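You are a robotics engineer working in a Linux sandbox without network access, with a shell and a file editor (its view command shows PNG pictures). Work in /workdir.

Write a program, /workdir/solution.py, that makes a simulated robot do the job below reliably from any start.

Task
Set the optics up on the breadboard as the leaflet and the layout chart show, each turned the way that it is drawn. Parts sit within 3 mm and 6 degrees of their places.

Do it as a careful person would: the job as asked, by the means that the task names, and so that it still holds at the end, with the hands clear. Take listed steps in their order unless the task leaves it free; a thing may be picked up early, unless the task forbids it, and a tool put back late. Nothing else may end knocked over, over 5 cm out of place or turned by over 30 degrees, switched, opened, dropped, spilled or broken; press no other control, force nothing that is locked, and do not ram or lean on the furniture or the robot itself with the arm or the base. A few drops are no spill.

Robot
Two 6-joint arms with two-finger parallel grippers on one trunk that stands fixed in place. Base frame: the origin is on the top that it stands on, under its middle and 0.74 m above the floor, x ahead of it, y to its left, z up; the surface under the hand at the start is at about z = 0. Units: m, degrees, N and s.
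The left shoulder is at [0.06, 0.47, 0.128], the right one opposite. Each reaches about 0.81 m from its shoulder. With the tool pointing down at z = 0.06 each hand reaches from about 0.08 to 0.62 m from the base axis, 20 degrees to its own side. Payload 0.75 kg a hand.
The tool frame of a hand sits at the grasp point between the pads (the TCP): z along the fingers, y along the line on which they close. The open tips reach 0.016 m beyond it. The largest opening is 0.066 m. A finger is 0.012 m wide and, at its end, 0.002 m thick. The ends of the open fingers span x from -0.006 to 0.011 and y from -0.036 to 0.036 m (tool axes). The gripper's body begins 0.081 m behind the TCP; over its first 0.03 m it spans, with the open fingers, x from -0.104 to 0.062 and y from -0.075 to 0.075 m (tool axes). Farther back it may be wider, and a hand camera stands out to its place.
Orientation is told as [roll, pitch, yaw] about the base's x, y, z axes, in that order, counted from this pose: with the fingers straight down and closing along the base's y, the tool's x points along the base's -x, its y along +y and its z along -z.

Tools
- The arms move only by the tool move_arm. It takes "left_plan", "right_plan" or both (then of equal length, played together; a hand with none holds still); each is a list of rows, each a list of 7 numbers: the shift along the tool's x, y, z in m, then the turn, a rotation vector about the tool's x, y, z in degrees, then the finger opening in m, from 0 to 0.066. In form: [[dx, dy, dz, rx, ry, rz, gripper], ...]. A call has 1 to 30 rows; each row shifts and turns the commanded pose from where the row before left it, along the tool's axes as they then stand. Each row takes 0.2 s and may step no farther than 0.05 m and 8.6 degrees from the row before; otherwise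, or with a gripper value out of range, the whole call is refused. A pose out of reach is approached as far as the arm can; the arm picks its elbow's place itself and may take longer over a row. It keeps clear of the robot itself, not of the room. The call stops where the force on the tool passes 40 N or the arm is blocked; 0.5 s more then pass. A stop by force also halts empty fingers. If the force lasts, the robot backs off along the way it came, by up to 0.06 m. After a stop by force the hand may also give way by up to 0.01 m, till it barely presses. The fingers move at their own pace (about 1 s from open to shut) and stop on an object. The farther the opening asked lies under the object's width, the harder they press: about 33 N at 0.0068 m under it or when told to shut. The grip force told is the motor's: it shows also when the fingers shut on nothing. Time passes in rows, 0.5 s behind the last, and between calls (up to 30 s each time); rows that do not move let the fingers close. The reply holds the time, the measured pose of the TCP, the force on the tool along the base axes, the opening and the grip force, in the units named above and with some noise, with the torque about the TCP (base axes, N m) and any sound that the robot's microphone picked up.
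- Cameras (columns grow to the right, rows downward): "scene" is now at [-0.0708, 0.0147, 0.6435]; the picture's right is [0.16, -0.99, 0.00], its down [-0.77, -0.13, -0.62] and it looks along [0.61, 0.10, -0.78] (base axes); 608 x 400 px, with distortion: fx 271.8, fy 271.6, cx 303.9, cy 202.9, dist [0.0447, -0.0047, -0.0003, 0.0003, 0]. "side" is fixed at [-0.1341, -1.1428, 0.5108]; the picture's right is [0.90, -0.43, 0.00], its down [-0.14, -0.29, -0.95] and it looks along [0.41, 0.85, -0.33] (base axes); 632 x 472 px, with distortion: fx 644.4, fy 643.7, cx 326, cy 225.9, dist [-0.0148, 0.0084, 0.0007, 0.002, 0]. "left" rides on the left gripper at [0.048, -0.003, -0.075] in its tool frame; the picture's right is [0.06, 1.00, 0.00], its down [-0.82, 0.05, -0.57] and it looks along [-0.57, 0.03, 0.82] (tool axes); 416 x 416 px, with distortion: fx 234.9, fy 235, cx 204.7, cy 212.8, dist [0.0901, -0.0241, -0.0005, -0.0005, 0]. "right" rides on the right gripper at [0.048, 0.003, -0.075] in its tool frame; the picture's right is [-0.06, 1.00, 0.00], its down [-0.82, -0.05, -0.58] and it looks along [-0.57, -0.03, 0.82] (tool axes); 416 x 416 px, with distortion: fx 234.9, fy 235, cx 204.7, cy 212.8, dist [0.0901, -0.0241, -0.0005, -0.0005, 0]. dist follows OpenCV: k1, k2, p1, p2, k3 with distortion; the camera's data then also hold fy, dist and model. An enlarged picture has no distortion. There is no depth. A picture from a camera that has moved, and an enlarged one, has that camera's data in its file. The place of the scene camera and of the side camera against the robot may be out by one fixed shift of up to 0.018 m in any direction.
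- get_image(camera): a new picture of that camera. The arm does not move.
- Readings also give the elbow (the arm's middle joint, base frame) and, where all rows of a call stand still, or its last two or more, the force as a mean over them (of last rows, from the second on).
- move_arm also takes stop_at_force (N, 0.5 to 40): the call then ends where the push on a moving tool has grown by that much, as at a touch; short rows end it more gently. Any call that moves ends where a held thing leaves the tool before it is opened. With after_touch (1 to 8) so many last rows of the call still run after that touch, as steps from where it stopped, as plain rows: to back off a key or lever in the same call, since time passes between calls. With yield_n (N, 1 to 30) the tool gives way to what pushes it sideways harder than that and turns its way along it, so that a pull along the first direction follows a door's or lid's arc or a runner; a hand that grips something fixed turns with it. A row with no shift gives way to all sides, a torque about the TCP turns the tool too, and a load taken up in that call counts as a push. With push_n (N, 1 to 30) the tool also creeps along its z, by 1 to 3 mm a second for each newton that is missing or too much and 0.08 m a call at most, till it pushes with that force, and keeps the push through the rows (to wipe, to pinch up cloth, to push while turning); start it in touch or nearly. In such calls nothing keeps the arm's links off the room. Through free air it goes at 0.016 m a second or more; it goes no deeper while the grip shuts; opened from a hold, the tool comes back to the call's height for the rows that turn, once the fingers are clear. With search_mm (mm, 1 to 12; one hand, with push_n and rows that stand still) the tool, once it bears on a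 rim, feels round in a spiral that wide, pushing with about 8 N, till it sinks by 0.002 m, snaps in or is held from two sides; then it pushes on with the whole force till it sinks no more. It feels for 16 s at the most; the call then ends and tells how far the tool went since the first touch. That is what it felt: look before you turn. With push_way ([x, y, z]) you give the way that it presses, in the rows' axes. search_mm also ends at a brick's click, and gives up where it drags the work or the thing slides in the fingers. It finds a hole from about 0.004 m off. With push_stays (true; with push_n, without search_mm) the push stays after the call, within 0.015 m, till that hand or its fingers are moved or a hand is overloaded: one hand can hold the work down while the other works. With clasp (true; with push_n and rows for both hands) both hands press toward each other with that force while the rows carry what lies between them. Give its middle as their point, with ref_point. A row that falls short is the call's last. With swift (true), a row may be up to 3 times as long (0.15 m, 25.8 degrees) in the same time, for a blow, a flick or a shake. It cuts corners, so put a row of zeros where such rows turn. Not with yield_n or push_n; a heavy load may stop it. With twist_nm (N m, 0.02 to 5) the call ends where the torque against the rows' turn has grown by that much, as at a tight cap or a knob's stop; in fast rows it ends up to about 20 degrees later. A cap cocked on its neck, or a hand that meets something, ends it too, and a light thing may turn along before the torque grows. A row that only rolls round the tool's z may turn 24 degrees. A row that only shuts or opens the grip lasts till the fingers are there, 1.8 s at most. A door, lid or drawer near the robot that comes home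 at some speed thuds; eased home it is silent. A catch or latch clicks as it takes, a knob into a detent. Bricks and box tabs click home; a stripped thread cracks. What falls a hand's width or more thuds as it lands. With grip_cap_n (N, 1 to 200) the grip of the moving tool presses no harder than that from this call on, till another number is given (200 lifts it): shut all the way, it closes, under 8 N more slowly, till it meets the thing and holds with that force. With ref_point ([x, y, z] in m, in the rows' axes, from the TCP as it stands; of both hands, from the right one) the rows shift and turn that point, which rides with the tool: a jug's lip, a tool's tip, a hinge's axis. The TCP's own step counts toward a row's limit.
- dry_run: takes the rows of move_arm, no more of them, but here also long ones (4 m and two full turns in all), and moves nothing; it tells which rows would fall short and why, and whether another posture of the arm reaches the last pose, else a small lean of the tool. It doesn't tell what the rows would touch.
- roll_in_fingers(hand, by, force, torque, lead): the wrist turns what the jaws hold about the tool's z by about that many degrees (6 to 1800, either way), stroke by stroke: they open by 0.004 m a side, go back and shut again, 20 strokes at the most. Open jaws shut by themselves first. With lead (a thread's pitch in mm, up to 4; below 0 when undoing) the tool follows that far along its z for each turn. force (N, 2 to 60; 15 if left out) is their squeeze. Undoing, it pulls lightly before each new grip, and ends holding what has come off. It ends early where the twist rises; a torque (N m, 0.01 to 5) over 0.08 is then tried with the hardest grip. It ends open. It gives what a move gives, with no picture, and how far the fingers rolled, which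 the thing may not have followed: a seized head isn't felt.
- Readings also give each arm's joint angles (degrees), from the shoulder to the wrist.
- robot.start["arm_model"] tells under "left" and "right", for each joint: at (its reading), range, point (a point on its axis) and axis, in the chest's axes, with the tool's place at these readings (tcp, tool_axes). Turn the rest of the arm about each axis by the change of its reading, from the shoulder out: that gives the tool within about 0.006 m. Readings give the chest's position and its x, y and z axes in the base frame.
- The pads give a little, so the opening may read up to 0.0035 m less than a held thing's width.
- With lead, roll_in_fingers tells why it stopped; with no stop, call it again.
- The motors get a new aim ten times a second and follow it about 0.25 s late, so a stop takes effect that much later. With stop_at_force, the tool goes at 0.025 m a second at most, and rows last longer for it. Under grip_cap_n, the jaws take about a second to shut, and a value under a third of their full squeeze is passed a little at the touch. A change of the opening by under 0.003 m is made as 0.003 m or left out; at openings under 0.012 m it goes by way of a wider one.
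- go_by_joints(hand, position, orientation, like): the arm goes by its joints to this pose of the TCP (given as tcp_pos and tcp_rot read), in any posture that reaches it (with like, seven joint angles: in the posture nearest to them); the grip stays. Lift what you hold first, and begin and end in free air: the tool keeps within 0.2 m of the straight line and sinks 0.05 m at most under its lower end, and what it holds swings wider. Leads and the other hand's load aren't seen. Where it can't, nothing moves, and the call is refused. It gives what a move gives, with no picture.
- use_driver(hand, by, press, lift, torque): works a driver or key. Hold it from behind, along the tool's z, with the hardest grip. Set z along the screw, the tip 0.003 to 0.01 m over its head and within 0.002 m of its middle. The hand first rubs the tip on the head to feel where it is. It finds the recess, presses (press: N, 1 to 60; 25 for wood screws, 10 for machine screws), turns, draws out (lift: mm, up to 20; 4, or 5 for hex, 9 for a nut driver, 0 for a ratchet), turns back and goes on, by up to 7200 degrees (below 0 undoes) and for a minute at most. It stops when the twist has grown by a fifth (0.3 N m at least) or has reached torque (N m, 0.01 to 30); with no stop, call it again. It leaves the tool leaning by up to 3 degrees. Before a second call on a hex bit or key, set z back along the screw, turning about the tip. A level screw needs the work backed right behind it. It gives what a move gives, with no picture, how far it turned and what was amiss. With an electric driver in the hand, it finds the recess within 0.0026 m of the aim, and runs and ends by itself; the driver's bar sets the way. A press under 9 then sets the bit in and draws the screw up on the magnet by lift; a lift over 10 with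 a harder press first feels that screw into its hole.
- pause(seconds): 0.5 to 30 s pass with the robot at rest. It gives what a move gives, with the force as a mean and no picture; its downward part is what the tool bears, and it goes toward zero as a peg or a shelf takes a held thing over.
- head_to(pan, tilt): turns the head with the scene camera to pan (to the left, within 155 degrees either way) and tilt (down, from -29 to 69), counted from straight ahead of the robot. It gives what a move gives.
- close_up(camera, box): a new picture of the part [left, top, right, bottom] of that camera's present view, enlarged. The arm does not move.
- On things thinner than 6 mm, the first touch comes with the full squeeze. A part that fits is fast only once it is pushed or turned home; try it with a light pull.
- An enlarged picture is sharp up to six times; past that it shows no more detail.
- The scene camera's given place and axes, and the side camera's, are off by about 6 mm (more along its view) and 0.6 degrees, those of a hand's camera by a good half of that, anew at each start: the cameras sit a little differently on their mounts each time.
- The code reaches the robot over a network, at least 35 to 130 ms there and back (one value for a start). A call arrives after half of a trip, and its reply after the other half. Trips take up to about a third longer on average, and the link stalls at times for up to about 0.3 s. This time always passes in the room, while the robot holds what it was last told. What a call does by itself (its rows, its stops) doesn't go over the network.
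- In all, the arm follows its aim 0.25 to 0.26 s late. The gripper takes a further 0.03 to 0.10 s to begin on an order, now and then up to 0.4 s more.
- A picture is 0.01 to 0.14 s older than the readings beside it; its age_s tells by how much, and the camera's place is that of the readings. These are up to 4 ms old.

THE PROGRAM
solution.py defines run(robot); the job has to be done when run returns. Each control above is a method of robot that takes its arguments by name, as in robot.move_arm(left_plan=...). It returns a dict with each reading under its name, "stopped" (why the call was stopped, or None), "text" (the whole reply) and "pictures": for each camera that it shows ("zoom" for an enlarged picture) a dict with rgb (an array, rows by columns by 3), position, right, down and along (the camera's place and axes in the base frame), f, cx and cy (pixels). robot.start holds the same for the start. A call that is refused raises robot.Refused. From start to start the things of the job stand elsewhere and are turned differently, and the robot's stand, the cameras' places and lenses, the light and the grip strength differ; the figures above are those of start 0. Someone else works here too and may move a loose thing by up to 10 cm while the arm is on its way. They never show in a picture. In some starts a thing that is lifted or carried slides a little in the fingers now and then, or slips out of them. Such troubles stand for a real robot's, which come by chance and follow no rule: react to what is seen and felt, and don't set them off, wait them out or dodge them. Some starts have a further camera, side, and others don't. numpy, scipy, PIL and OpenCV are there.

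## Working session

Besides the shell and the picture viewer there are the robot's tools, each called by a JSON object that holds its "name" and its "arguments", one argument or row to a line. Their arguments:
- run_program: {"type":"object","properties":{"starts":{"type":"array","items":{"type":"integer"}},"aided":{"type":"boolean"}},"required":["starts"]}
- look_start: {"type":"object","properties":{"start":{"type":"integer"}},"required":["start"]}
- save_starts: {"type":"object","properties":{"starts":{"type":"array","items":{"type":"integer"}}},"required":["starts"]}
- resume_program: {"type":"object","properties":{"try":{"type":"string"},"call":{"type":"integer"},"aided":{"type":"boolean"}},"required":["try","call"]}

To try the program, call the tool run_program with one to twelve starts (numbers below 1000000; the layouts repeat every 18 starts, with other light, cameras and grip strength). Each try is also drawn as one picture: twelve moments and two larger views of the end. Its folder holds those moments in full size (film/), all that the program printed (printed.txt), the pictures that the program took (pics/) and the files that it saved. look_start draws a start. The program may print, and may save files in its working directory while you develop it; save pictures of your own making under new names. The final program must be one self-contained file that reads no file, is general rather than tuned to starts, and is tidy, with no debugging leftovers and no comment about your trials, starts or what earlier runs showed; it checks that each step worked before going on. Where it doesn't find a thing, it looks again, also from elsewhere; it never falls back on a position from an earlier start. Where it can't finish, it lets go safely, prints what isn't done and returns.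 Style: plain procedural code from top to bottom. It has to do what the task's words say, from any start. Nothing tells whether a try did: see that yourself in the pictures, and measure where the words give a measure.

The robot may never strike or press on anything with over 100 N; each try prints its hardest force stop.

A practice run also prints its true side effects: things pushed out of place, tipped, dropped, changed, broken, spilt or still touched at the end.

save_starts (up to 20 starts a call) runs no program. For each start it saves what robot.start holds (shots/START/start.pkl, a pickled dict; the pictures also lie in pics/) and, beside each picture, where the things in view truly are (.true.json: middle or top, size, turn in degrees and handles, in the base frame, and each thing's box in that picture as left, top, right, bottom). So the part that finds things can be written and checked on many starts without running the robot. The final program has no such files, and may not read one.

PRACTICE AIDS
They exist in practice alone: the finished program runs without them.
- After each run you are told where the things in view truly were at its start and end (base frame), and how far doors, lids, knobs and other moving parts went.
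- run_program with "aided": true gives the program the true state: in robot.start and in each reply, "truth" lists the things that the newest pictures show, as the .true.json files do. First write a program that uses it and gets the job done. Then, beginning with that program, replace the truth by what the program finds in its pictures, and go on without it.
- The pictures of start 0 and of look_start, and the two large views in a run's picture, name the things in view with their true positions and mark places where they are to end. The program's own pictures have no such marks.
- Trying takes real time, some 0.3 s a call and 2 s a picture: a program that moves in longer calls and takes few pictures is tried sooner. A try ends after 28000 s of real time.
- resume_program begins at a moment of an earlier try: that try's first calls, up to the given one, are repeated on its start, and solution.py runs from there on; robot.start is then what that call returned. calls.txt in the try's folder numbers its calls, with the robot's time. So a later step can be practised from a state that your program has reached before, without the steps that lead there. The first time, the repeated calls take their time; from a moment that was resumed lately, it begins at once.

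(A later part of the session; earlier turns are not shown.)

```bash
cd /workdir; cat src/j_act.py
```

```text
from i_plan import *


# ------------------------------------------------------------------------------------- picking and placing

def look_again(rig, arm, part):
    """Finds a resting part in the picture of the hand that hovers near it, or gives it up as lost."""
    others = known_things(rig, part)
    view = hand_view(rig, arm, middle_of(part), 0.06)
    seen = refine(rig, part, view, others, 0.003)
    seen = orient(rig, polish(rig, seen, view, others, 12 if seen['share'] < 0.6 else 0), [view], others)
    if seen['share'] < 0.45:
        spot, part['T'] = middle_of(part)[None, :2], None
        fits = search(rig, view, [part['kind']], spot, 0.03, True)
        seen = by_score([seen, *[thing for thing in fits if stands_free(thing, others)]])[0]
    found = convincing(seen)
    part.update(T=seen['T'] if found else None, mark=None)
    TRACE('look', view, seen, others)
    if not found:
        raise Mishap(f"the {part['kind']} is not where it was")
    return view


def held_pose(arm):
    return tool_now(arm) @ arm['grip']


def fit_held(rig, arm, views, slide, doubt):
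    """Fits the held part, beginning with this slide from its last grip; doubt is in millimetres and degrees."""
    grip = shift(*FINGERTIP) @ nudge(np.array(slide, float)) @ shift(*-FINGERTIP) @ arm['grip']
    from_tips = np.kron(np.eye(2), grip[:3, :3])
    from_tips[:3, 3:] = np.cross(np.eye(3), FINGERTIP - grip[:3, 3]).T @ grip[:3, :3]
    stiffness = from_tips.T @ np.diag(4 / (doubt * np.r_[[MM] * 3, np.radians([1] * 3)]) ** 2) @ from_tips
    T = views[0]['tool'] @ grip
    reaches = np.geomspace(0.002 * pixels_per_metre(views[0], carry(views[0]['tool'], FINGERTIP)), 1.7, 9)
    thing = fit(dict(arm['held'], T=T), views, [], reaches, (T, stiffness))
    verdicts = [judge(rig, thing, view, []) for view in views]
    return dict(verdicts[0], score=sum(verdict['score'] for verdict in verdicts),
                slide=gap(shift(*FINGERTIP), inverse(views[0]['tool']) @ thing['T'] @ inverse(arm['grip']) @ shift(*FINGERTIP)))


def measure_grip(rig, arm, views):
    """Finds how the part sits between the fingers: as before, unless the pictures clearly show that it has slid."""
    check_held(arm)
    loose, roll = np.array([3, 1, 3, 4, 8, 4]), arm['grip'][:3, 0]
    steady = fit_held(rig, arm, views, [0] * 6, np.full(6, 0.4))
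    turns = lattice(spread(0.09, 0.09), spread(0.18, 0.09)) if len(views) > 1 else np.zeros((1, 2))
    slid = by_score(fit_held(rig, arm, views, [0, 0, 0, *(a * roll + (0, b, 0))], loose) for a, b in turns)[0]
    if slid['share'] < 0.8 * arm['clearest']:
        slides = lattice(spread(0.008, 0.004), (0,), (-0.001, 0.004, 0.009), (0,), spread(0.36, 0.18), (0,))
        slid = by_score([slid, *[fit_held(rig, arm, views, slide, loose) for slide in slides]])[0]
        slid = by_score([slid, fit_held(rig, arm, views, slid['slide'], loose)])[0]
    seen = slid if slid['score'] > steady['score'] + 5 else steady
    TRACE('grip', views, seen, [], gap(arm['grip'], inverse(views[0]['tool']) @ seen['T']), gap(seen['T'], slid['T']), round(slid['score'] - steady['score']))
    if seen['share'] > 0.35:
        arm.update(grip=inverse(views[0]['tool']) @ seen['T'], clearest=max(seen['share'], 0.55))


def bench_drift(rig, view, point, hidden_by):
    """The small shift by which the bench near a point shows elsewhere than the arm's calibration expects."""
    about = np.eye(6)
    about[:3, 3:] = np.cross(np.eye(3), point).T
    stiffness = about.T @ np.diag(4 / np.r_[0.002, 0.002, 0.001, np.radians([0.2] * 3)] ** 2) @ about
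    reaches = np.geomspace(0.003 * pixels_per_metre(view, point), 2, 6)
    bench = fit(body('bench', np.eye(4)), [view], hidden_by, reaches, (np.eye(4), stiffness))
    drift = carry(bench['T'], point) - point
    TRACE('bench', view, bench, hidden_by, np.r_[drift, 0, 0, 0])
    return shift(*drift * (bench['share'] > 0.2))


def check_held(arm):
    if arm['held'] and arm['width'] < 0.004:
        part, arm['held'] = arm['held'], None
        part['T'], arm['opening'] = None, WIDEST
        raise Mishap(f"the {part['kind']} has slipped out of the fingers")


def guarded(arm, tool, opening, width):
    """The opening or, where the robot would hold the hand back from its body, one nearer to the part's width."""
    return min(opening, max(width + 0.008, opening + 2 * guard_room(joints_for(arm, tool), opening)))


def safe_opening(rig, arm, part, tool, width):
    """The opening that leaves the most room, to the part on the inside and to all else on the outside."""
    margins = np.array([0.011, 0.009, 0.007, 0.0055, 0.004, 0.003])
    openings = np.minimum(width + 2 * margins, WIDEST)
    room = hand_room(np.repeat([tool], len(margins), axis=0), openings, np.zeros((2, 3)), surroundings(rig, part))
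    return guarded(arm, tool, openings[np.exp(-np.c_[room + 0.0015, margins] / 0.002).sum(1).argmin()], width)


def let_go(rig, arm, part, width):
    """Eases the arm, opens the fingers and draws them back."""
    here = tool_now(arm)
    send(rig, arm, [aim_for(arm['q'], arm['q'])])
    arm['held'] = None
    set_fingers(rig, arm, safe_opening(rig, arm, part, here, width))
    glide(rig, arm, here @ shift(z=-STAND_BACK))


def widen(rig, arm):
    """Opens the fingers fully, to clear the camera's view, if there is room for that."""
    if clearances(hand_points(tool_now(arm)[None], WIDEST), BALLS[:, 3], surroundings(rig)).min() > 0.004:
        set_fingers(rig, arm, guarded(arm, tool_now(arm), WIDEST, arm['width']))


def approach(rig, arm, part, grasp, width):
    """Brings the open fingers round the part, with a look at it before each stretch. Returns the tool's target."""
    expected, hover = part['T'], part['T'] @ grasp @ shift(z=-STAND_BACK)
    if guarded(arm, hover, WIDEST, width) != arm['opening']:
        set_fingers(rig, arm, guarded(arm, hover, WIDEST, width))
    travel(rig, arm, joints_for(arm, hover))
    for back, sideways, upward in ((0.03, 0.0025, 0.005), (0, 0.0013, 0.002)):
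        look_again(rig, arm, part)
        part['T'] = min(twins(part['kind'], part['T']), key=lambda T: length(gap(expected, T)[3:]))
        if mismatch(part['kind'], expected, part['T']) > 0.007:
            raise Mishap(f"the {part['kind']} has moved")
        target = part['T'] @ grasp @ shift(z=-back)
        if back:
            set_fingers(rig, arm, safe_opening(rig, arm, part, part['T'] @ grasp, width))
        arm['attempt'] = part['T'] @ grasp
        glide(rig, arm, target)
        TRACE('glide', gap(target, tool_now(arm)))
        settle(rig, arm, FINGERTIP, carry(target, FINGERTIP), sideways, upward)
    TRACE('settled', gap(target, tool_now(arm)))
    if length(carry(target, FINGERTIP) - carry(tool_now(arm), FINGERTIP)) > 0.0045:
        raise Mishap(f"the fingers did not get to the {part['kind']}")
    return target


def pick(rig, move):
    part, arm = move['part'], move['arm']
    park(rig, other_arm(rig, arm['hand']))
    target = approach(rig, arm, part, move['grasp'], move['width'])
    set_fingers(rig, arm, 0)
    TRACE('shut', round(arm['width'] - move['width'], 4))
    if not -0.005 < arm['width'] - move['width'] < 0.003:
        let_go(rig, arm, part, max(arm['width'], move['width']))
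        raise Mishap(f"the fingers missed the {part['kind']}")
    here = tool_now(arm)
    off_centre = carry(inverse(here), carry(target, FINGERTIP))[1]
    arm.update(held=part, grip=shift(y=-off_centre) @ inverse(here) @ part['T'], goal=move['goal'], clearest=0.55,
               jams=0)
    for step in way_out(part['kind'], part['T'], surroundings(rig, part)):
        glide(rig, arm, shift(*step) @ here)
    measure_grip(rig, arm, [hand_view(rig, arm, carry(held_pose(arm), part['model']['centre']), 0.055)])
    arm['attempt'] = None


def sight_seat(rig, arm, T, depth):
    """Measures where exactly the seat is, from over it, and the grip, with the hand camera and the scene camera."""
    part, mouth = dict(arm['held'], T=held_pose(arm)), T[:3, 3] + (0, 0, depth)
    view = hand_view(rig, arm, (middle_of(part) + mouth) / 2, 0.07)
    drift = bench_drift(rig, view, mouth, [part, *known_parts(rig, arm['held'])]) if depth else np.eye(4)
    afar = scene_view(rig, middle_of(part), 0.06)
    screens = [*view['screens'], body('palm', view['tool']), *known_things(rig, arm['held'])]
    TRACE('afar', afar, mouth, screens, part)
    measure_grip(rig, arm, [view, dict(afar, T=drift @ afar['T'], screens=screens)])
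    return drift @ T


def sink(rig, arm, mouth, beyond, slack):
    """Lowers the held part's foot by the shoulder, and steers it by the wrist, till it is so far below the mouth."""
    pushed = 0.0
    for _ in range(16):
        height = held_pose(arm)[2, 3] - mouth[2]
        turns, aside, radius = fine_turns(arm, arm['grip'][:3, 3], mouth)
        TRACE('sink', round(height * 1e3, 1), round(aside * 1e3, 1), np.degrees(turns[1:]).round(2).tolist(), round(pushed * 1e3))
        if height < -beyond or pushed > 0.016:
            break
        on_course = aside < slack + 0.2 * max(height, 0)
        step = max(0.0035, height - 0.003) * (on_course and pushed < 0.009)
        pushed += (height < 0.002) * max(step, 0.0015)
        trim(rig, arm, step / radius, 0.7 * turns[1:] * (aside > slack / 2))
    return height < -beyond


def seat_part(rig, arm, T, depth):
    """Takes the held part from over its seat into it. Tells whether it got there."""
    seat = sight_seat(rig, arm, T, depth)
    rim = 0.005 if arm['held']['kind'] == 'shield' and depth else depth
    for height in sorted({depth + 0.009, rim + 0.009}, reverse=True):
        glide(rig, arm, shift(z=height) @ seat @ inverse(arm['grip']))
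        TRACE('glide', gap(shift(z=height) @ seat, held_pose(arm)))
    if not depth:
        sink(rig, arm, seat[:3, 3], -0.0015, 0.004)
        return True
    seat = sight_seat(rig, arm, T, depth)
    if not sink(rig, arm, seat[:3, 3] + (0, 0, rim), 0.003, 0.001):
        return False
    if held_pose(arm)[2, 3] - seat[2, 3] > 0.004:
        glide(rig, arm, shift(z=-0.001) @ seat @ inverse(arm['grip']), 0.008)
        TRACE('down', gap(seat, held_pose(arm)))
    for _ in range(3):
        if held_pose(arm)[2, 3] - seat[2, 3] > 0.002:
            trim(rig, arm, np.radians(0.4), (0, 0))
    return held_pose(arm)[2, 3] - seat[2, 3] < 0.0035


def measure_seated(rig, arm, part, seat, view):
    """Measures a part against the bench, in the hand's view of it and in the scene camera's."""
    back, others = inverse(bench_drift(rig, view, middle_of(part), known_parts(rig))), known_things(rig, part)
    park(rig, arm)
    views = [dict(view, T=back @ view['T']), scene_view(rig, middle_of(part), 0.06)]
    seated, seen = [judge_resting(rig, fit(dict(part, T=T), views, others, (4, 3, 2, 2, 1.5), near(T, 0.003, 2, 3)),
                                  views, others) for T in (seat, back @ part['T'])]
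    part['T'] = (seen if seen['score'] > seated['score'] + 5 else seated)['T']


def place(rig, arm, T):
    part = arm['held']
    depth = seat_depth(part['kind'], T)
    travel(rig, arm, joints_for(arm, shift(z=depth + LIFT) @ T @ inverse(arm['grip'])))
    arm['attempt'] = T @ inverse(arm['grip'])
    for _ in range(3):
        if seat_part(rig, arm, T, depth):
            break
        glide(rig, arm, shift(z=depth + 0.025 + T[2, 3] - held_pose(arm)[2, 3]) @ tool_now(arm))
    else:
        arm['jams'] += 1
        raise Mishap(f"the {part['kind']} does not go in")
    part.update(T=T, mark=None)
    let_go(rig, arm, part, arm['width'] + 0.001)
    widen(rig, arm)
    view = look_again(rig, arm, part)
    arm['attempt'] = None
    TRACE('handsaw', gap(T, part['T']))
    if depth:
        measure_seated(rig, arm, part, T, view)
    TRACE('placed', gap(T, part['T']))


def set_down(rig, arm):
    """Sets the part in the hand down at its goal, or on the way there."""
    check_held(arm)
    move = plan(rig, arm['held'], arm['goal'], arm)
    if move['cost'] == np.inf:
        raise Mishap(f"the {arm['held']['kind']} cannot be set down")
    TRACE('carry', move)
    place(rig, arm, move['T'])


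def push_clear(rig, part):
    """Pushes a part that cannot be pinched where it lies into the open, and finds it again."""
    arm, tool, step = plan_push(rig, part)
    TRACE('push', part['kind'], arm['hand'], step * 1e3)
    park(rig, other_arm(rig, arm['hand']))
    set_fingers(rig, arm, 0)
    travel(rig, arm, joints_for(arm, tool @ shift(z=-STAND_BACK)))
    lead, part['T'] = dict(part, T=shift(*step) @ part['T'], score=0), None
    for back in (0.02, 0):
        glide(rig, arm, tool @ shift(z=-back))
        settle(rig, arm, FINGERTIP, carry(tool @ shift(z=-back), FINGERTIP), 0.002, 0.003)
    glide(rig, arm, shift(*step) @ tool, 0.005)
    glide(rig, arm, shift(*step - 0.004 * unit(step)) @ tool)
    glide(rig, arm, tool_now(arm) @ shift(z=-STAND_BACK))
    park(rig, arm)
    examine(rig, lead)


# ------------------------------------------------------------------------------------------------- the job

def get_bearings(rig):
    """Finds the board and the fixtures, and learns where the hands truly are."""
    fold_arms(rig)
    find_board(rig)
    view = table_map(rig)
    rig['white']['scene'] = white_level([view])
    find_easels(rig, view)
    for hand, arm in rig['arms'].items():
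        rig['white'][hand] = white_level(calibrate(rig, arm))
        park(rig, arm)
    error = np.mean([arm['base'][:2, 3] - arm['given base'][:2, 3] for arm in rig['arms'].values()], axis=0)
    for thing in rig['fixtures']:
        if thing['kind'] in ('mast', 'arm base'):
            thing['T'] = shift(*error) @ thing['T']
    rig['parts'] = [body(goal['kind'], None, mark=None) for goal in GOALS]
    survey(rig, view)


def empty_hands(rig):
    for arm in rig['arms'].values():
        if arm['held']:
            note(rig, rig['robot'].pause(seconds=1))
            set_down(rig, arm)


def advance(rig, goal):
    """Takes stock of the table and makes one move toward the goal, if that is still open."""
    if not rig['parts']:
        get_bearings(rig)
    SNAP(rig)
    if any(kind not in rig['unfound'] or (goal and kind == goal['kind']) for kind in lost_kinds(rig)):
        survey(rig, table_map(rig))
    review(rig)
    if goal and goal is next_goal(rig):
        move = next_move(rig, goal)
        if move['cost'] == np.inf or move['blocker']:
            push_clear(rig, move['part'])
        else:
            TRACE('move', move)
            pick(rig, move)
            set_down(rig, move['arm'])


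def next_goal(rig):
    """The first open goal of the leaflet; within a step, one that gives trouble waits for the others."""
    return min(open_goals(rig), key=lambda goal: (goal['step'], rig['tries'][goal['name']] // 5), default=None)


def attempt(rig, action, *arguments):
    """Carries out an action and tells whether it worked. A hand pose that went wrong is shunned from then on."""
    try:
        action(rig, *arguments)
        return True
    except (Mishap, rig['robot'].Refused, ValueError, IndexError, cv2.error) as trouble:
        TRACE('trouble', trouble)
        print(f'Setback: {trouble}.')
        for arm in rig['arms'].values():
            if arm['attempt'] is not None:
                arm.update(failures=[*arm['failures'], arm['attempt']], attempt=None)
        return False


def withdraw(rig):
    """Sets aside whatever is still in a hand, and takes both hands clear."""
    for arm in rig['arms'].values():
        arm['goal'] = None
    empty_hands(rig)
    park_both(rig)


def run(robot):
    rig = new_rig(robot)
    work(rig)


def work(rig):
    checked = False
    while True:
        goal = next_goal(rig)
        name = goal['name'] if goal else 'last check'
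        if (checked and not goal) or rig['tries'][name] >= 15:
            break
        rig['tries'][name] += 1
        checked = attempt(rig, empty_hands) and attempt(rig, advance, goal) and not goal
    any(attempt(rig, withdraw) for _ in range(4))
    left = [goal['name'] for goal in open_goals(rig)]
    print('Not done: ' + '; '.join(left) + '.' if left else 'All parts are set up as the chart shows.')
```

```bash
cd /workdir; cat src/d_arm.py
```

```text
from c_models import *


# ----------------------------------------------------------------------------------------------- the arms

HANDS = {'left': 1, 'right': -1}
DOWN = turn('y', 180)
UPPER_ARM, FOREARM, WRIST = np.array([0.05955, 0, 0.3]), 0.3, 0.1997
FINGERTIP = np.array([3.2, 0, 16.5]) * MM
HAND_CAMERA = np.array([48, 0, -75]) * MM
WIDEST = 0.066
LOWEST = np.radians([-165, -95, 30, -160, 17, -163])
HIGHEST = np.radians([165, 63, 166, 160, 117, 163])
# How far each joint gives way per newton metre, and how far friction holds it back.
SAG = np.radians([0, 0.135, 0.16, 0.68, 0.65, 0])
PLAY = np.radians([0.24, 0.52, 0.42, 0.1, 0.08, 0.35])


class Mishap(Exception):
    """A step did not go as planned; the program looks again and plans anew."""


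def links(q):
    """The axes of the upper arm, the forearm and the tool, and the places of the elbow and the wrist."""
    upper = spin('z', q[..., 0]) @ spin('y', q[..., 1])
    fore = upper @ spin('y', q[..., 2]) @ spin('z', q[..., 3])
    elbow = upper @ UPPER_ARM
    return upper, fore, fore @ spin('y', q[..., 4]) @ spin('z', q[..., 5]), elbow, elbow + FOREARM * fore[..., 2]


def forward(q):
    """The pose of the tool against the shoulder."""
    _, _, tool, _, wrist = links(q)
    return pose(tool, wrist + WRIST * tool[..., 2])


def backward(T):
    """The joint angles for a pose of the tool against the shoulder, with the elbow up."""
    wrist = T[..., :3, 3] - WRIST * T[..., :3, 2]
    upper, bend = length(UPPER_ARM), np.arctan2(UPPER_ARM[0], UPPER_ARM[2])
    reach = length(wrist).clip(0.02, upper + FOREARM)
    q0 = np.arctan2(wrist[..., 1], wrist[..., 0])
    q1 = (np.arctan2(length(wrist[..., :2]), wrist[..., 2]) - bend
          - np.arccos(((reach ** 2 + upper ** 2 - FOREARM ** 2) / (2 * reach * upper)).clip(-1, 1)))
    q2 = np.arccos(((reach ** 2 - upper ** 2 - FOREARM ** 2) / (2 * upper * FOREARM)).clip(-1, 1)) + bend
    R = spin('y', -q1 - q2) @ spin('z', -q0) @ T[..., :3, :3]
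    return np.stack([q0, q1, q2, np.arctan2(R[..., 1, 2], R[..., 0, 2]), np.arccos(R[..., 2, 2].clip(-1, 1)),
                     np.arctan2(R[..., 2, 1], -R[..., 2, 0])], -1)


def torques(q):
    """What the arm's own weight puts on each joint."""
    upper, fore, tool, elbow, wrist = links(q)
    at_wrist = np.cross(0.09 * tool[..., 2], [0, 0, -8.8])
    at_elbow = at_wrist + np.cross(wrist - elbow, [0, 0, -12.7])
    at_shoulder = at_elbow + np.cross(elbow, [0, 0, -21.7])
    zero = np.zeros(q.shape[:-1])
    return np.stack([zero, (at_shoulder * upper[..., 1]).sum(-1), (at_elbow * upper[..., 1]).sum(-1),
                     (at_wrist * fore[..., 2]).sum(-1), (at_wrist * fore[..., 1]).sum(-1), zero], -1)


def shoulder(hand):
    return shift(0.06, 0.47 * HANDS[hand], 0.128)


def tool_at(arm, q):
    """Where the tool truly is when the joints read q."""
    return arm['base'] @ forward(q + arm['offset'] + arm['flex'] * torques(q))


def joints_for(arm, T):
    """What the joints must read for the tool to be truly at T."""
    q = backward(inverse(arm['base']) @ T) - arm['offset']
    return q - arm['flex'] * torques(q)


def reachable(q):
    return ((q > LOWEST) & (q < HIGHEST)).all(-1)


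def shakiness(q):
    """From 0 to 1: the straighter the elbow, the less still and true the arm stands."""
    return ((np.radians(70) - q[..., 2]) / np.radians(40)).clip(0) ** 2


def note(rig, reply):
    """Takes over the readings of a reply."""
    for hand, arm in rig['arms'].items():
        rotation = Rotation.from_euler('xyz', reply[hand + '_tcp_rot'], degrees=True).as_matrix()
        arm['q'] = backward(inverse(shoulder(hand)) @ pose(rotation, reply[hand + '_tcp_pos']) @ DOWN)
        arm['width'] = reply[hand + '_gripper_width']
    return reply


def go_by_joints(rig, arm, q):
    """Goes to q, and makes sure that the robot's commanded pose is the one that the program counts from."""
    T, side = shoulder(arm['hand']) @ forward(q), -HANDS[arm['hand']]
    angles = Rotation.from_matrix((T @ DOWN)[:3, :3]).as_euler('xyz', degrees=True)
    like = np.degrees([side * q[0], q[1], 0, q[2], side * q[3], q[4], side * q[5]])
    note(rig, rig['robot'].go_by_joints(hand=arm['hand'], position=T[:3, 3].tolist(), orientation=angles.tolist(),
                                        like=like.tolist()))
    arm['aim'] = q


def rows_between(arm, postures):
    T = forward(postures)
    return [[*step[:3].tolist(), *np.degrees(step[3:]).tolist(), float(arm['opening'])] for step in gap(T[:-1], T[1:])]


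def send(rig, arm, aims, pace=0.04):
    """Leads the commanded joint angles through the aims, in rows of at most `pace` metres."""
    postures = [arm['aim']]
    before = arm['q'], arm['aim']
    for q in aims:
        count, excess = 1, np.inf
        while excess > 1:
            leg = np.linspace(postures[-1], q, count + 1)
            steps = gap(forward(leg[:-1]), forward(leg[1:]))
            excess = max(length(steps[:, :3]).max() / pace, length(steps[:, 3:]).max() / min(0.145, 8 * pace))
            count = int(np.ceil(count * excess))
        postures += list(leg[1:])
    for first in range(0, len(postures) - 1, 30):
        some = np.array(postures[first:first + 31])
        reply = note(rig, rig['robot'].move_arm(**{arm['hand'] + '_plan': rows_between(arm, some)}))
        stopped = reply['stopped'] or 'commanded pose' in reply['text']
        arm['aim'] = arm['q'] if stopped else some[-1]
        if stopped or 'out of reach' in reply['text']:
            raise Mishap(f"the {arm['hand']} arm {reply['stopped'] or 'fell short'}")
    RAW(arm, before, aims, pace)


def aim_for(q, coming_from):
    """The command that brings the soft joints to rest at q."""
    return q - SAG * torques(q) + PLAY * ((q - coming_from) / np.radians(0.3)).clip(-1, 1)


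def follow(rig, arm, path, pace=0.04):
    send(rig, arm, aim_for(np.array(path), np.array([arm['q'], *path[:-1]])), pace)


def glide(rig, arm, T, pace=0.012):
    """Moves the tool to T in a straight line."""
    start = tool_at(arm, arm['q'])
    way = gap(start, T)
    shares = np.linspace(0, 1, int(length(way[:3]) / 0.02) + 2)[1:]
    follow(rig, arm, joints_for(arm, start @ nudge(shares[:, None] * way)), pace)


def tool_now(arm):
    return tool_at(arm, arm['q'])


def fine_turns(arm, point, target):
    """The turns of the shoulder and of the two wrist joints that take a point of the tool to the target.

    Also tells how far the wrist has to move that point, and how far the point is from the shoulder's axis.
    """
    here = carry(tool_now(arm), point)
    levers = (carry(tool_at(arm, arm['q'] + 1e-4 * np.eye(6)[[1, 3, 4]]), point) - here) * 1e4
    turns = np.linalg.solve(levers @ levers.T + 1e-4 * np.eye(3), levers @ (target - here))
    return turns, length(turns[1:] @ levers[1:]), length(levers[0])


def trim(rig, arm, shoulder_turn, wrist_turns):
    aim = arm['aim'] + np.r_[0, shoulder_turn, 0, wrist_turns, 0]
    send(rig, arm, [aim, aim])


def settle(rig, arm, point, target, sideways, upward):
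    """Brings a point of the tool to the target: the shoulder sets the height, the wrist, which sticks least, the rest."""
    pushed = 0.0
    for _ in range(7):
        turns, aside, radius = fine_turns(arm, point, target)
        too_high = abs(turns[0]) * radius > upward
        pushed += too_high * turns[0] * radius
        if (aside < sideways and not too_high) or pushed > 0.015:
            return
        trim(rig, arm, too_high * turns[0], 0.7 * turns[1:] * (aside > sideways / 2))


def set_fingers(rig, arm, opening):
    arm['opening'] = min(opening, WIDEST)
    send(rig, arm, [arm['aim']])


# ------------------------------------------------------------------------------------------- keeping clear

def hand_balls():
    """Balls that fill the gripper: x, y, z, radius, and the share of the opening by which each moves along y."""
    balls = []
    for z, x0, x1, inner, outer in ((15.5, -2, 8.4, 0, 1.8), (11, -4, 9.3, 0.6, 3.9), (5, -6, 10.5, 1.2, 6.6),
                                    (-2, -9, 12, 2, 9.8), (-10, -12, 13.5, 2.8, 13.4), (-20, -16, 16, 3.5, 18.5),
                                    (-31, -21, 19, 4, 24), (-43, -27, 26, 4, 27), (-56, -31, 31, 4, 29),
                                    (-71, -24, 24, 3, 30)):
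        radius = (outer - inner) / 2
        for x in np.linspace(x0 + radius, x1 - radius, 3):
            balls += [(x, side * (inner + radius), z, radius, side / 2) for side in (1, -1)]
    balls += [(x, y, -91, 15, 0) for x, y in lattice((-21, 0, 21), np.linspace(-64, 64, 7))]
    balls += [(x, y, -122, 24, 0) for x, y in lattice((-91, -72), (-8, 8))]
    balls += [(51, 0, -80, 18, 0), (40, 0, -100, 16, 0), (-48, 0, -108, 20, 0), (0, 0, -130, 38, 0),
              (0, 0, -165, 42, 0), (0, 0, -200, 45, 0)]
    return np.array(balls) * (MM, MM, MM, MM, 1)


BALLS = hand_balls()
# Larger balls that the robot, of its own accord, keeps off its base and its upper arm.
GUARD = np.array([(2, 0, -1, 28, 0.5), (2, 0, -1, 28, -0.5), (2, 2, -45, 44, 0.5), (2, -2, -45, 44, -0.5),
                  (-2, 64, -82, 30, 0), (-2, -64, -82, 30, 0), (-81, 0, -114, 43, 0),
                  (52, 0, -82, 26, 0)]) * (MM, MM, MM, MM, 1)


def hand_points(tools, opening, balls=BALLS):
    """The middles of the gripper's balls, for each pose of the tool."""
    across = np.multiply.outer(opening, balls[:, 4])
    return carry(tools, balls[:, :3]) + across[..., None] * tools[..., None, :3, 1]


def guard_room(q, opening):
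    """Roughly the gap that is left before the robot holds the hand back from its own body."""
    balls, up = hand_points(forward(q), opening, GUARD), links(q)[0][..., None, :, 2]
    from_base = np.hypot((length(balls[..., :2]) - 0.099).clip(0), (balls[..., 2] + 0.054).clip(0))
    from_arm = length(balls - up * (balls * up).sum(-1, keepdims=True).clip(0)) - 0.033
    return (np.minimum(from_base, from_arm) - GUARD[:, 3]).min(-1)


def robot_agrees(rig, arm, tools, opening):
    """Whether the robot would take the tool to these poses. It is asked only if they are close to its body."""
    q = joints_for(arm, tools)
    aims = q - SAG * torques(q)
    if guard_room(aims, opening).min() > 0.015:
        return True
    postures = np.r_[np.linspace(arm['aim'], parked(arm), 4), np.linspace(parked(arm), aims[0], 6)[1:-1], aims]
    if not arm['held']:
        set_fingers(rig, arm, opening)
    text = rig['robot'].dry_run(**{arm['hand'] + '_plan': rows_between(arm, postures)})['text']
    if not arm['held']:
        set_fingers(rig, arm, WIDEST)
    short = re.search(r'fall short: row ([\d, ]+)', text)
    return not short or int(short[1].split(',')[-1]) < len(postures) - len(aims)


def clearances(points, radii, things):
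    """The least gap that each set of balls leaves to each thing and, in the last column, to the table."""
    room = np.full((len(points), len(things) + 1), FAR)
    room[:, -1] = (points[..., 2] - radii).min(1).clip(None, FAR)
    low, high = points.min(1), points.max(1)
    for i, thing in enumerate(things):
        corners = carry(thing['T'], thing['model']['corners'])
        near = np.flatnonzero(((low < corners.max(0) + FAR) & (high > corners.min(0) - FAR)).all(1))
        if len(near):
            away = distance(thing['model'], carry(inverse(thing['T']), points[near]))
            room[near, i] = np.where(away < FAR - MM, away - radii, FAR).min(1)
    return room


def outline_of(kind):
    """A few points that cover a part's surface."""
    model = model_of(kind)
    return np.r_[model['skin']['at'][::10], model['edges']['at'][::12]]


def known_parts(rig, but=None):
    return [part for part in rig['parts'] if part is not but and part['T'] is not None]


def surroundings(rig, but=None):
    """All that stands or lies about."""
    return rig['fixtures'] + known_parts(rig, but)


def arm_room(rig, arm, q):
    """For each posture: the least gap that the arm and its load leave, and the height of their lowest point."""
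    tools, held = tool_at(arm, q), arm['held']
    _, _, _, elbow, wrist = links(q + arm['offset'])
    forearm = carry(arm['base'], np.stack([wrist + share * (elbow - wrist) for share in (0.2, 0.4, 0.6)], 1))
    points, radii = [hand_points(tools, arm['width']), forearm], [BALLS[:, 3], np.full(3, 0.04)]
    if held:
        points.append(carry(tools @ arm['grip'], outline_of(held['kind'])))
        radii.append(np.zeros(points[-1].shape[1]))
    points, radii = np.concatenate(points, 1), np.concatenate(radii)
    room = np.minimum(clearances(points, radii, surroundings(rig, held)).min(1), guard_room(q, arm['width']) + 0.006)
    return room, (points[..., 2] - radii).min(1)


def route(rig, arm, goal):
    """Postures that lead to the goal well clear of everything, and high above the parts where that is possible."""
    ends = np.array([arm['q'], goal])
    tools = tool_at(arm, ends)
    inward = unit((arm['base'][:3, 3] - tools[:, :3, 3]) * (1, 1, 0))
    raised = np.concatenate([joints_for(arm, shift(*(pull * inward + (0, 0, rise)).T) @ tools)
                             for pull, rise in lattice((0, 0.03, 0.08, -0.06), (0.03, 0.07, 0.12, 0.2))]
                            + [joints_for(arm, tools @ shift(z=-back)) for back in (0.03, 0.06)])
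    random = np.random.default_rng(0)
    between = ends[0] + random.random((30, 1)) * (ends[1] - ends[0]) + random.normal(0, 0.2, (30, 6))
    others = np.r_[raised, between - (0, 0.4, -0.2, 0, 0, 0), [parked(arm)]]
    others = others[reachable(others)]
    nodes = np.r_[ends, others[arm_room(rig, arm, others)[0] > 0.004]]
    room, height = arm_room(rig, arm, nodes)
    place = tool_at(arm, nodes)[:, :3, 3]
    lowness = (0.135 - np.minimum.outer(height, height)).clip(0)
    cost = (0.1 + np.abs(nodes - nodes[:, None]).max(-1)
            + 300 * lowness * length((place - place[:, None])[..., :2]))
    passed = set()
    while True:
        total, before = dijkstra(cost, indices=0, return_predecessors=True)
        if np.isinf(total[1]):
            raise Mishap(f"the {arm['hand']} arm has no free way")
        path = [1]
        while path[0] != 0:
            path.insert(0, before[path[0]])
        for a, b in set(zip(path, path[1:])) - passed:
            q = np.linspace(nodes[a], nodes[b], int(np.abs(nodes[a] - nodes[b]).max() / 0.025) + 2)
            from_ends = length(tool_at(arm, q)[:, None, :3, 3] - place[:2])
            needed = (room[:2] - 0.0015 + 0.12 * from_ends).min(1).clip(None, 0.018)
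            if reachable(q[len(q) // 2]) and (arm_room(rig, arm, q)[0] > needed).all():
                passed.add((a, b))
            else:
                cost[a, b] = cost[b, a] = np.inf
        if set(zip(path, path[1:])) <= passed:
            return nodes[path[1:]]


def travel(rig, arm, goal):
    path = route(rig, arm, goal)
    aims = aim_for(path, np.r_[[arm['q']], path[:-1]])
    arm['parked'] = False
    send(rig, arm, np.repeat(aims, 2, axis=0)[:-1])


def parked(arm):
    return backward(shift(0.24, 0.04 * HANDS[arm['hand']], 0.17) @ DOWN)


def park(rig, arm):
    """Takes the arm out of the other one's way and out of the scene camera's view."""
    if not arm['parked']:
        travel(rig, arm, parked(arm))
        if arm['opening'] < WIDEST and not arm['held']:
            set_fingers(rig, arm, WIDEST)
        go_by_joints(rig, arm, arm['aim'])
        arm['parked'] = True


def park_both(rig):
    for arm in rig['arms'].values():
        park(rig, arm)
```

```bash
cd /workdir; cat src/i_plan.py
```

```text
from h_survey import *


# ------------------------------------------------------------------------------------------------- planning

STAND_BACK, LIFT = 0.055, 0.035


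def head_pinches(kind):
    X, Y, Z = np.eye(3)
    slanted = [(degrees, spin('x', np.radians(degrees)) @ Y) for degrees in (0, 22, -22, 45, -45)]
    if kind in RINGS:
        return [((x, 0, 62), line, 37.1, abs(x) / 12 + abs(degrees) / 90)
                for x in (0, 3, -3) for degrees, line in slanted] + [((0, y, 62), X, 11.8, 2) for y in (-15, 15)]
    if kind == 'beam dump':
        return [((-1, 0, 62), line, 30.8, abs(degrees) / 90) for degrees, line in slanted] + [
            ((0.5, 0, 62), X, 32.7, 0.7)]
    if kind == 'fibre collimator':
        return [((0, 0, z), Y, 34, 0) for z in (62, 68)] + [((0, y, 74), X, 12, 0.8) for y in (-12, 12)]
    if kind == 'photodiode':
        return [((x, 0, z), Y, 30, (x != -2) / 5) for x in (-2, -6, 2) for z in (62, 70)] + [
            ((-2, y, 77), X, 20, 0.6) for y in (-9, 0, 9)]
    return [((-10, 0, z), Y, 38, abs(z - 66) / 30) for z in (56, 64, 72)] + [
        pinch for side in (1, -1) for pinch in (((-6.35, -side * 14, 62 + side * 13), X, 16.5, 0.7),
                                                ((-11.5, side * 12, 62 + side * 12), X, 27.5, 1.2),
                                                ((-10, side * 14, 62), Z, 40, 0.5))]


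def pinches(kind):
    """Where a part may be pinched: the middle between the pads, the line of closing, the width, and a cost."""
    if kind in POSTED:
        lines = spin('z', np.radians(np.arange(0, 180, 15)))[..., 0]
        return (head_pinches(kind) + [((0, 0, 34), line, 12.4, 1) for line in lines[::2]]
                + [((0, 0, 11), line, 12.4, 3) for line in lines])
    if kind == 'vapour cell':
        lines = spin('x', np.radians(np.arange(0, 180, 30)))[..., 1]
        return [((x, 0, 14), line, 24.9, abs(x) / 15 + abs(line[1] * line[2])) for x in (0, 18, -18) for line in lines]
    size = {'isolator': (46, 26, 26), 'splitter cube': (30, 30, 30), 'filter': (16, 36, 36),
            'shield': (82.8, 40.6, 32.6)}[kind]
    costs, axes = {'isolator': (1, 0, 0), 'filter': (0.6, 0, 0)}.get(kind, (0, 0, 0)), np.eye(3)
    return [((0, 0, size[2] / 2) + share * size[j] * axes[j], axes[i], size[i], costs[i] + (j == 0) / 9 + extra)
            for share, extra in ((0.22, 0), (-0.22, 0), (0.4, 1.5), (-0.4, 1.5))
            for i in range(3) for j in range(3) if j != i and size[i] < 55]


@lru_cache(None)
def grasps_of(kind):
    """Poses of the tool in a part's frame, each with the width between the pads and a cost."""
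    around, flip, depth = lattice(np.arange(0, 360, 15), (0, 180), (3, 7)).T
    ways = turn('x', 90) @ turn('y', around) @ turn('z', flip) @ shift(z=depth * MM) @ shift(*-FINGERTIP)
    middle, line, width, cost = [np.array(column, float) for column in zip(*pinches(kind))]
    tools = stack((shift(*middle.T * MM) @ heading(line))[:, None] @ ways)
    widths, costs = np.repeat(width * MM, len(ways)), np.add.outer(cost, (depth < 5) * 0.15).ravel()
    part = [body(kind, np.eye(4))]
    shut = clearances(hand_points(tools, widths), BALLS[:, 3], part)[:, 0] > -0.0012
    coming = np.min([clearances(hand_points(tools @ shift(z=-back), widths + 0.008), BALLS[:, 3], part)[:, 0]
                     for back in (0, 0.008, 0.016, 0.024, 0.035)], axis=0) > 0.002
    tools, widths, costs = tools[shut & coming], widths[shut & coming], costs[shut & coming]
    if kind in POSTED:
        foot = circle('z', (0, 0, 4), 14, 8) * MM
        costs += [0.6 * shadowed(model_of(kind), foot, eye).all() for eye in carry(tools, HAND_CAMERA)]
    return tools, widths, costs


def seat_depth(kind, T):
    """How deep a part at T sits in a holder or a tray, or over the cell."""
    seats = [seat_pose(kind, x, y, 0) for x, y, *_ in HOLDERS] if kind in POSTED else [
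        goal['T'] for goal in GOALS if goal['kind'] == kind]
    if T[2, 2] < 0.98 or length(np.array(seats)[:, :3, 3] - T[:3, 3]).min() > 0.009:
        return 0.0
    return MM * (COLLAR if kind in POSTED else 28 if kind == 'shield' else 5)


def way_out(kind, T, things):
    """Shifts that take a part off its place: straight up, or first sideways from under something."""
    depth = seat_depth(kind, T)
    if depth or (kind in POSTED and upright(T)):
        return np.array([[0, 0, (depth + LIFT) / 2], [0, 0, depth + LIFT]])
    reach, angle, rise = lattice((0.008, 0.016, 0.026, 0.04), np.radians(np.arange(0, 360, 20)), (0.003, 0.012)).T
    first = np.r_[[[0, 0, 0.012]], np.c_[reach * np.cos(angle), reach * np.sin(angle), rise]]
    last = first * (1, 1, 0) + (0, 0, LIFT + 0.025)
    shares = np.linspace(0.2, 1, 5)[:, None, None]
    shifts = np.r_[shares * first, first + shares * (last - first)]
    points = carry(T, outline_of(kind)) + shifts.reshape(-1, 1, 3)
    room = clearances(points, 0, things).min(1).reshape(len(shifts), -1)
    bases = [thing['T'][:2, 3] for thing in things if thing['kind'] == 'arm base']
    from_base = cdist((carry(T, model_of(kind)['centre']) + last)[:, :2], bases).min(1).clip(None, 0.19)
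    best = ((0.002 - room).clip(0).sum(0) + 0.15 * length(first[:, :2]) - 0.14 * from_base).argmin()
    return np.array([first[best], last[best]])


def hand_room(tools, opening, way, things):
    """For each pose of the tool: the gap that the hand leaves to each thing as it comes and as it lifts the part."""
    room = clearances(hand_points(tools, opening), BALLS[:, 3], things)
    moved = [(tools @ shift(z=-back), back) for back in (0.01, 0.025, STAND_BACK)]
    moved += [(shift(*step) @ tools, length(step)) for step in (way[0] / 2, way[0], way.mean(0), way[1])]
    for poses, away in moved:
        room = np.minimum(room, clearances(hand_points(poses, opening), BALLS[:, 3], things) - 0.06 * away)
    return room


def holder_rests(rig, part, goal):
    """Poses in the free holders, other than those that wait for a part of this kind in a later step."""
    taken = [other['T'][:2, 3] for other in known_parts(rig, part) if seat_depth(other['kind'], other['T'])]
    taken += [other['T'][:2, 3] for other in GOALS if other['kind'] == part['kind'] and other is not goal]
    return np.concatenate([seat_pose(part['kind'], x, y, np.arange(0, 360, 20)) for x, y, *_ in HOLDERS
                           if all(length(place - (x * MM, y * MM)) > 0.01 for place in taken)])


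def flat_rests(rig, part, ways):
    """Poses with these ways up at the roomiest level spots across the table."""
    spots = np.c_[lattice(spread(0.24, 0.01), spread(0.5, 0.01))]
    rim = np.r_[circle('z', 0, 0.045 if part['kind'] in ('isolator', 'splitter cube', 'filter') else 0.09, 8), [[0] * 3]]
    level = plate_height(spots[:, None] + rim[:, :2])
    points = np.c_[spots, level.max(1) + 0.04][:, None] + rim
    room = clearances(points, 0, surroundings(rig, part))[:, :-1].min(1) * (np.ptp(level, axis=1) == 0)
    room -= 0.05 * np.abs(spots[:, 0] + 0.05)
    zones = np.digitize(spots[:, 1], (-0.25, -0.05, 0.05, 0.25)) * 2 + (spots[:, 0] > -0.14)
    best = [np.where(zones == zone, room, -1).argmax() for zone in np.unique(zones)]
    places = np.array([[*spots[i], level[i, 0]] for i in best if room[i] > 0.008]).reshape(-1, 3)
    return stack(shift(*places.T)[:, None] @ rested(part['kind'], ways, np.arange(0, 360, 30)))


def reach_costs(rig, poses, tools):
    """What it costs each arm to hold a part at each pose with each grasp, judged by tilt and by the joints' limits."""
    steep = -poses[:, 2, :3] @ tools[:, :3, 2].T
    i, j = np.nonzero(steep > 0.48)
    costs = np.full((len(poses), len(HANDS), len(tools)), np.inf, 'f4')
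    for side, arm in enumerate(rig['arms'].values()):
        q = joints_for(arm, poses[i] @ tools[j])
        spare = np.minimum(q - LOWEST, HIGHEST - q).min(1)
        tilt = 1.5 * (1 - steep[i, j]) + 6 * (0.7 - steep[i, j]).clip(0)
        costs[i, side, j] = np.where(spare > 0.03, (1 - spare / 0.3).clip(0) ** 2 + shakiness(q) + tilt, np.inf)
    return costs


def crowding(rig, part, T, tools, widths, costs):
    """Adds to the costs of one pose what its surroundings mean for each grasp; tells which part would have to go."""
    things, kind = surroundings(rig, part), part['kind']
    j = np.flatnonzero(np.isfinite(costs).any(0))
    way, at = way_out(kind, T, things), T @ tools[j]
    room = hand_room(at, widths[j] + 0.008, way, things)
    if T is not part['T']:
        own = clearances(carry(shift(z=np.array([0, 0.02, 0.04, 0.06])) @ T, outline_of(kind)), 0, things).min(0)
        beneath = [thing['kind'] == 'bench' or (thing['kind'], kind) == ('vapour cell', 'shield') for thing in things]
        room = np.minimum(room, np.where(beneath + [True], FAR, own))
    toll = np.array([np.inf if 'mark' not in thing else 30 if installed(thing) else 6 for thing in things] + [np.inf])
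    care = np.array([0.012 if thing['kind'] in POSTED and upright(thing['T']) else 0.007 for thing in things] + [0.005])
    extra = np.where(room < 0.0012, toll, 2.5 * (1 - room / care).clip(0) ** 2).sum(1)
    for side, arm in enumerate(rig['arms'].values()):
        q = joints_for(arm, np.array([at, at @ shift(z=-STAND_BACK), shift(*way[1]) @ at]))
        guard = guard_room(q, widths[j] + 0.008).min(0)
        shunned = sum(2.5 * np.exp(-length(gap(tool, at) / np.repeat((0.02, 0.5), 3)) ** 2) for tool in arm['failures'])
        strain = 2 * (1 - guard / 0.02).clip(0) ** 2 + 1.5 * shakiness(q).max(0)
        costs[side, j] += np.where(reachable(q).all(0) & (guard > -0.012), extra + shunned + strain, np.inf)
    return {grasp: things[least] for grasp, least, gaps in zip(j, room.argmin(1), room)
            if gaps[least] < 0.0012 and least < len(things)}


def cheapest_chain(costs, tolls, ends, first):
    """The cheapest chain of (hold, pose) from the first holds to one of the ends, and its cost."""
    to_go = np.where(ends, tolls, np.inf)
    for _ in range(4):
        holding = (costs + to_go[:, None]).min(0)
        to_go = np.where(ends, tolls, tolls + (costs + holding).min(1))
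    chain, total = [], (first + holding).min()
    while np.isfinite(total) and not (chain and ends[chain[-1][1]]):
        hold = ((costs[chain[-1][1]] if chain else first) + holding).argmin()
        chain.append((hold, (costs[:, hold] + to_go).argmin()))
    return chain, total


def stations_of(chain):
    """Each (hold, pose) at which a chain picks the part up or sets it down."""
    return [(hold, i) for (hold, after), (_, before) in zip(chain, [(None, 0), *chain]) for i in (before, after)]


def may_pinch(rig, arm, tool, width):
    """Whether the robot would go through the poses of a pinch, with a margin toward the arm's base."""
    inward = unit((arm['base'][:3, 3] - tool[:3, 3]) * (1, 1, 0))
    tools = [tool @ shift(z=-STAND_BACK), shift(*0.003 * inward - (0, 0, 0.004)) @ tool, shift(z=LIFT) @ tool]
    return robot_agrees(rig, arm, np.array(tools), width + 0.008)


def plan(rig, part, goal, holder=None):
    """The next move that takes a part toward its goal or, without a goal, to a place out of the way.

    A move names the arm, its grasp and where it sets the part down, and a part that has to go first, if any.
    The holder is the arm that has the part already, if one has.
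    """
    kind, arms, (tools, widths, grasp_costs) = part['kind'], [*rig['arms'].values()], grasps_of(part['kind'])
    if holder:
        tools, widths = np.r_[[inverse(holder['grip'])], tools], np.r_[holder['width'], widths]
        grasp_costs = np.r_[0, grasp_costs]
    ways, jammed = resting_ways(kind), bool(holder) and holder['jams'] > 1
    targets = twins(kind, goal['T']) if goal else np.zeros((0, 4, 4))
    rests = holder_rests(rig, part, goal) if kind in POSTED else flat_rests(rig, part, ways[:1])
    others = flat_rests(rig, part, ways[(ways[:, 2] > -0.5 - (kind not in POSTED)) & ((ways[:, 2] < 1) | jammed)])
    poses = np.r_[[part['T']], targets, rests, others]
    group = np.repeat([0, 1, 2, 3], [1, len(targets), len(rests), len(others)])
    aside = (np.abs(poses[:, :2, 3]) > (0.18, 0.24)).any(1) & (cdist(poses[:, :2, 3], rig['busy']).min(1) > 0.16)
    ends, tolls = group == 1 if goal else aside & (group == 2), np.array([np.inf, 2, 2, 3])[group]
    costs = np.full((len(poses), len(arms), len(tools)), np.inf, 'f4')
    flat, blockers = costs.reshape(len(poses), -1), {0: {}}
    if holder:
        costs[0, [*HANDS].index(holder['hand']), 0] = 0
    else:
        costs[0] = reach_costs(rig, poses[:1], tools)[0] + grasp_costs / 2
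        blockers[0] = crowding(rig, part, part['T'], tools, widths, costs[0])
    for widest, enough in ((1, 4.5), (2, 9), (3, 0)):
        costs[group == widest] = reach_costs(rig, poses[group == widest], tools) + grasp_costs / 2
        costs[group == widest, :, 0] += 12 * (jammed and widest <= 1 + (kind in POSTED))
        while True:
            chain, total = cheapest_chain(flat, tolls, ends, flat[0])
            stations = [(*divmod(hold, len(tools)), i) for hold, i in stations_of(chain)][bool(holder):]
            unchecked = {i for _, _, i in stations} - set(blockers)
            for i in unchecked:
                blockers[i] = crowding(rig, part, poses[i], tools, widths, costs[i])
            refused = [(i, side, j) for side, j, i in stations
                       if not unchecked and not may_pinch(rig, arms[side], poses[i] @ tools[j], widths[j])]
            for entry in refused:
                costs[entry] = np.inf
            if not unchecked and not refused:
                break
        if total < enough:
            break
    if not chain:
        return dict(cost=np.inf, part=part, blocker=None)
    side, j = divmod(chain[0][0], len(tools))
    blocker = next((blockers[i][k] for _, k, i in stations if k in blockers[i]), None)
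    return dict(cost=total, part=part, goal=goal, arm=arms[side], grasp=tools[j], width=widths[j],
                T=poses[chain[0][1]], blocker=blocker, moves=len(chain))


def pick_cost(rig, part):
    """What the easiest grasp of a part costs where it lies."""
    tools, widths, grasp_costs = grasps_of(part['kind'])
    costs = reach_costs(rig, part['T'][None], tools)[0] + grasp_costs / 2
    crowding(rig, part, part['T'], tools, widths, costs)
    return costs.min()


def next_move(rig, goal):
    """The best move toward the goal or, if another part is in the way or would get shut in, a move for that one."""
    parts = [part for part in known_parts(rig) if part['kind'] == goal['kind'] and not installed(part)]
    if not parts:
        raise Mishap(f"no {goal['kind']} is in sight")
    move = min((plan(rig, part, goal) for part in parts), key=lambda move: move['cost'])
    rig['busy'] = [goal['T'][:2, 3], middle_of(move['part'])[:2]]
    later = dict(rig, parts=[*rig['parts'], body(goal['kind'], goal['T'], mark=None)])
    for part in known_parts(rig, move['part']):
        close = length(middle_of(part) - goal['T'][:3, 3]) < 0.13 and not installed(part)
        if close and not move['blocker'] and pick_cost(later, part) > pick_cost(rig, part) + 1.5:
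            move['blocker'] = part
    for _ in range(3):
        if move['blocker']:
            rig['busy'].append(middle_of(move['blocker'])[:2])
            move = plan(rig, move['blocker'], None)
    return move


def push_ways(rig, part):
    """Level shifts for which a part has room and that leave it easier to pinch or more in the open, the best first."""
    reach, angle = lattice((0.02, 0.035, 0.055), np.radians(np.arange(0, 360, 20))).T
    shifts, things = np.c_[reach * np.cos(angle), reach * np.sin(angle), 0 * reach], surroundings(rig, part)
    points = carry(shift(z=0.002) @ part['T'], outline_of(part['kind']))
    room = np.min([clearances(points + share * shifts[:, None], 0, things).min(1) for share in (0.25, 0.5, 0.75, 1)], 0)
    shifts = np.r_[[[0, 0, 0]], shifts[room > min(0, clearances(points[None], 0, things).min()) - 0.003]]
    rest = dict(rig, parts=known_parts(rig, part))
    costs = [min(30, pick_cost(rest, dict(part, T=shift(*step) @ part['T']))) for step in shifts]
    headroom = clearances((middle_of(part) + shifts + (0, 0, 0.05))[:, None], 0, things)[:, :-1].min(1)
    costs = costs + 30 * length(shifts) - 100 * headroom
    return shifts[np.argsort(costs)[:(costs < costs[0]).sum()]]


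def tools_behind(part, way):
    """Poses of the shut fingers, at all slants, just behind a part that is to be pushed this way."""
    ways, backs = directions(80), np.arange(0.006, 0.056, 0.002)
    slants = stack(heading(-ways[ways[:, 2] > 0.55])[:, None] @ turn('z', np.arange(0, 360, 30))) @ shift(*-FINGERTIP)
    targets = np.outer((0.036, 0.058), (0, 0, 1)) if part['kind'] in POSTED else part['model']['centre'][None]
    found = []
    for target in carry(part['T'], targets) - (0, 0, 0.002):
        left = slants
        for back in backs:
            tools = shift(*target - back * way) @ left
            coming = np.array([tools @ shift(z=-away) for away in (0, 0.012, 0.03, STAND_BACK)])
            clear = clearances(hand_points(stack(coming), 0), BALLS[:, 3], [part])[:, 0].reshape(4, -1).min(0) > 0.003
            found.append(tools[clear])
            left = left[~clear]
            if len(left) < len(slants) / 2:
                break
    return np.concatenate(found)


def plan_push(rig, part):
    """An arm, a pose of its shut fingers behind the part, and a shift with which they push it to a better place."""
    for step in push_ways(rig, part):
        tools, step = tools_behind(part, unit(step)), step + 0.004 * unit(step)
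        room = np.min([hand_room(shift(*share * step) @ tools, 0, np.zeros((2, 3)), surroundings(rig, part)).min(1)
                       for share in (0, 0.25, 0.5, 0.75, 1)], 0)
        for i in np.argsort(-room)[:(room > 0.002).sum()]:
            ends = np.array([tools[i], shift(*step) @ tools[i]])
            for arm in rig['arms'].values():
                stations = np.r_[ends[:1] @ shift(z=-STAND_BACK), ends, ends[1:] @ shift(z=-STAND_BACK)]
                q = joints_for(arm, stations)
                if reachable(q).all() and guard_room(q, 0).min() > -0.006 and robot_agrees(rig, arm, stations, 0):
                    return arm, tools[i], step
    part['T'] = None
    raise Mishap(f"there is no way to move the {part['kind']}")
```

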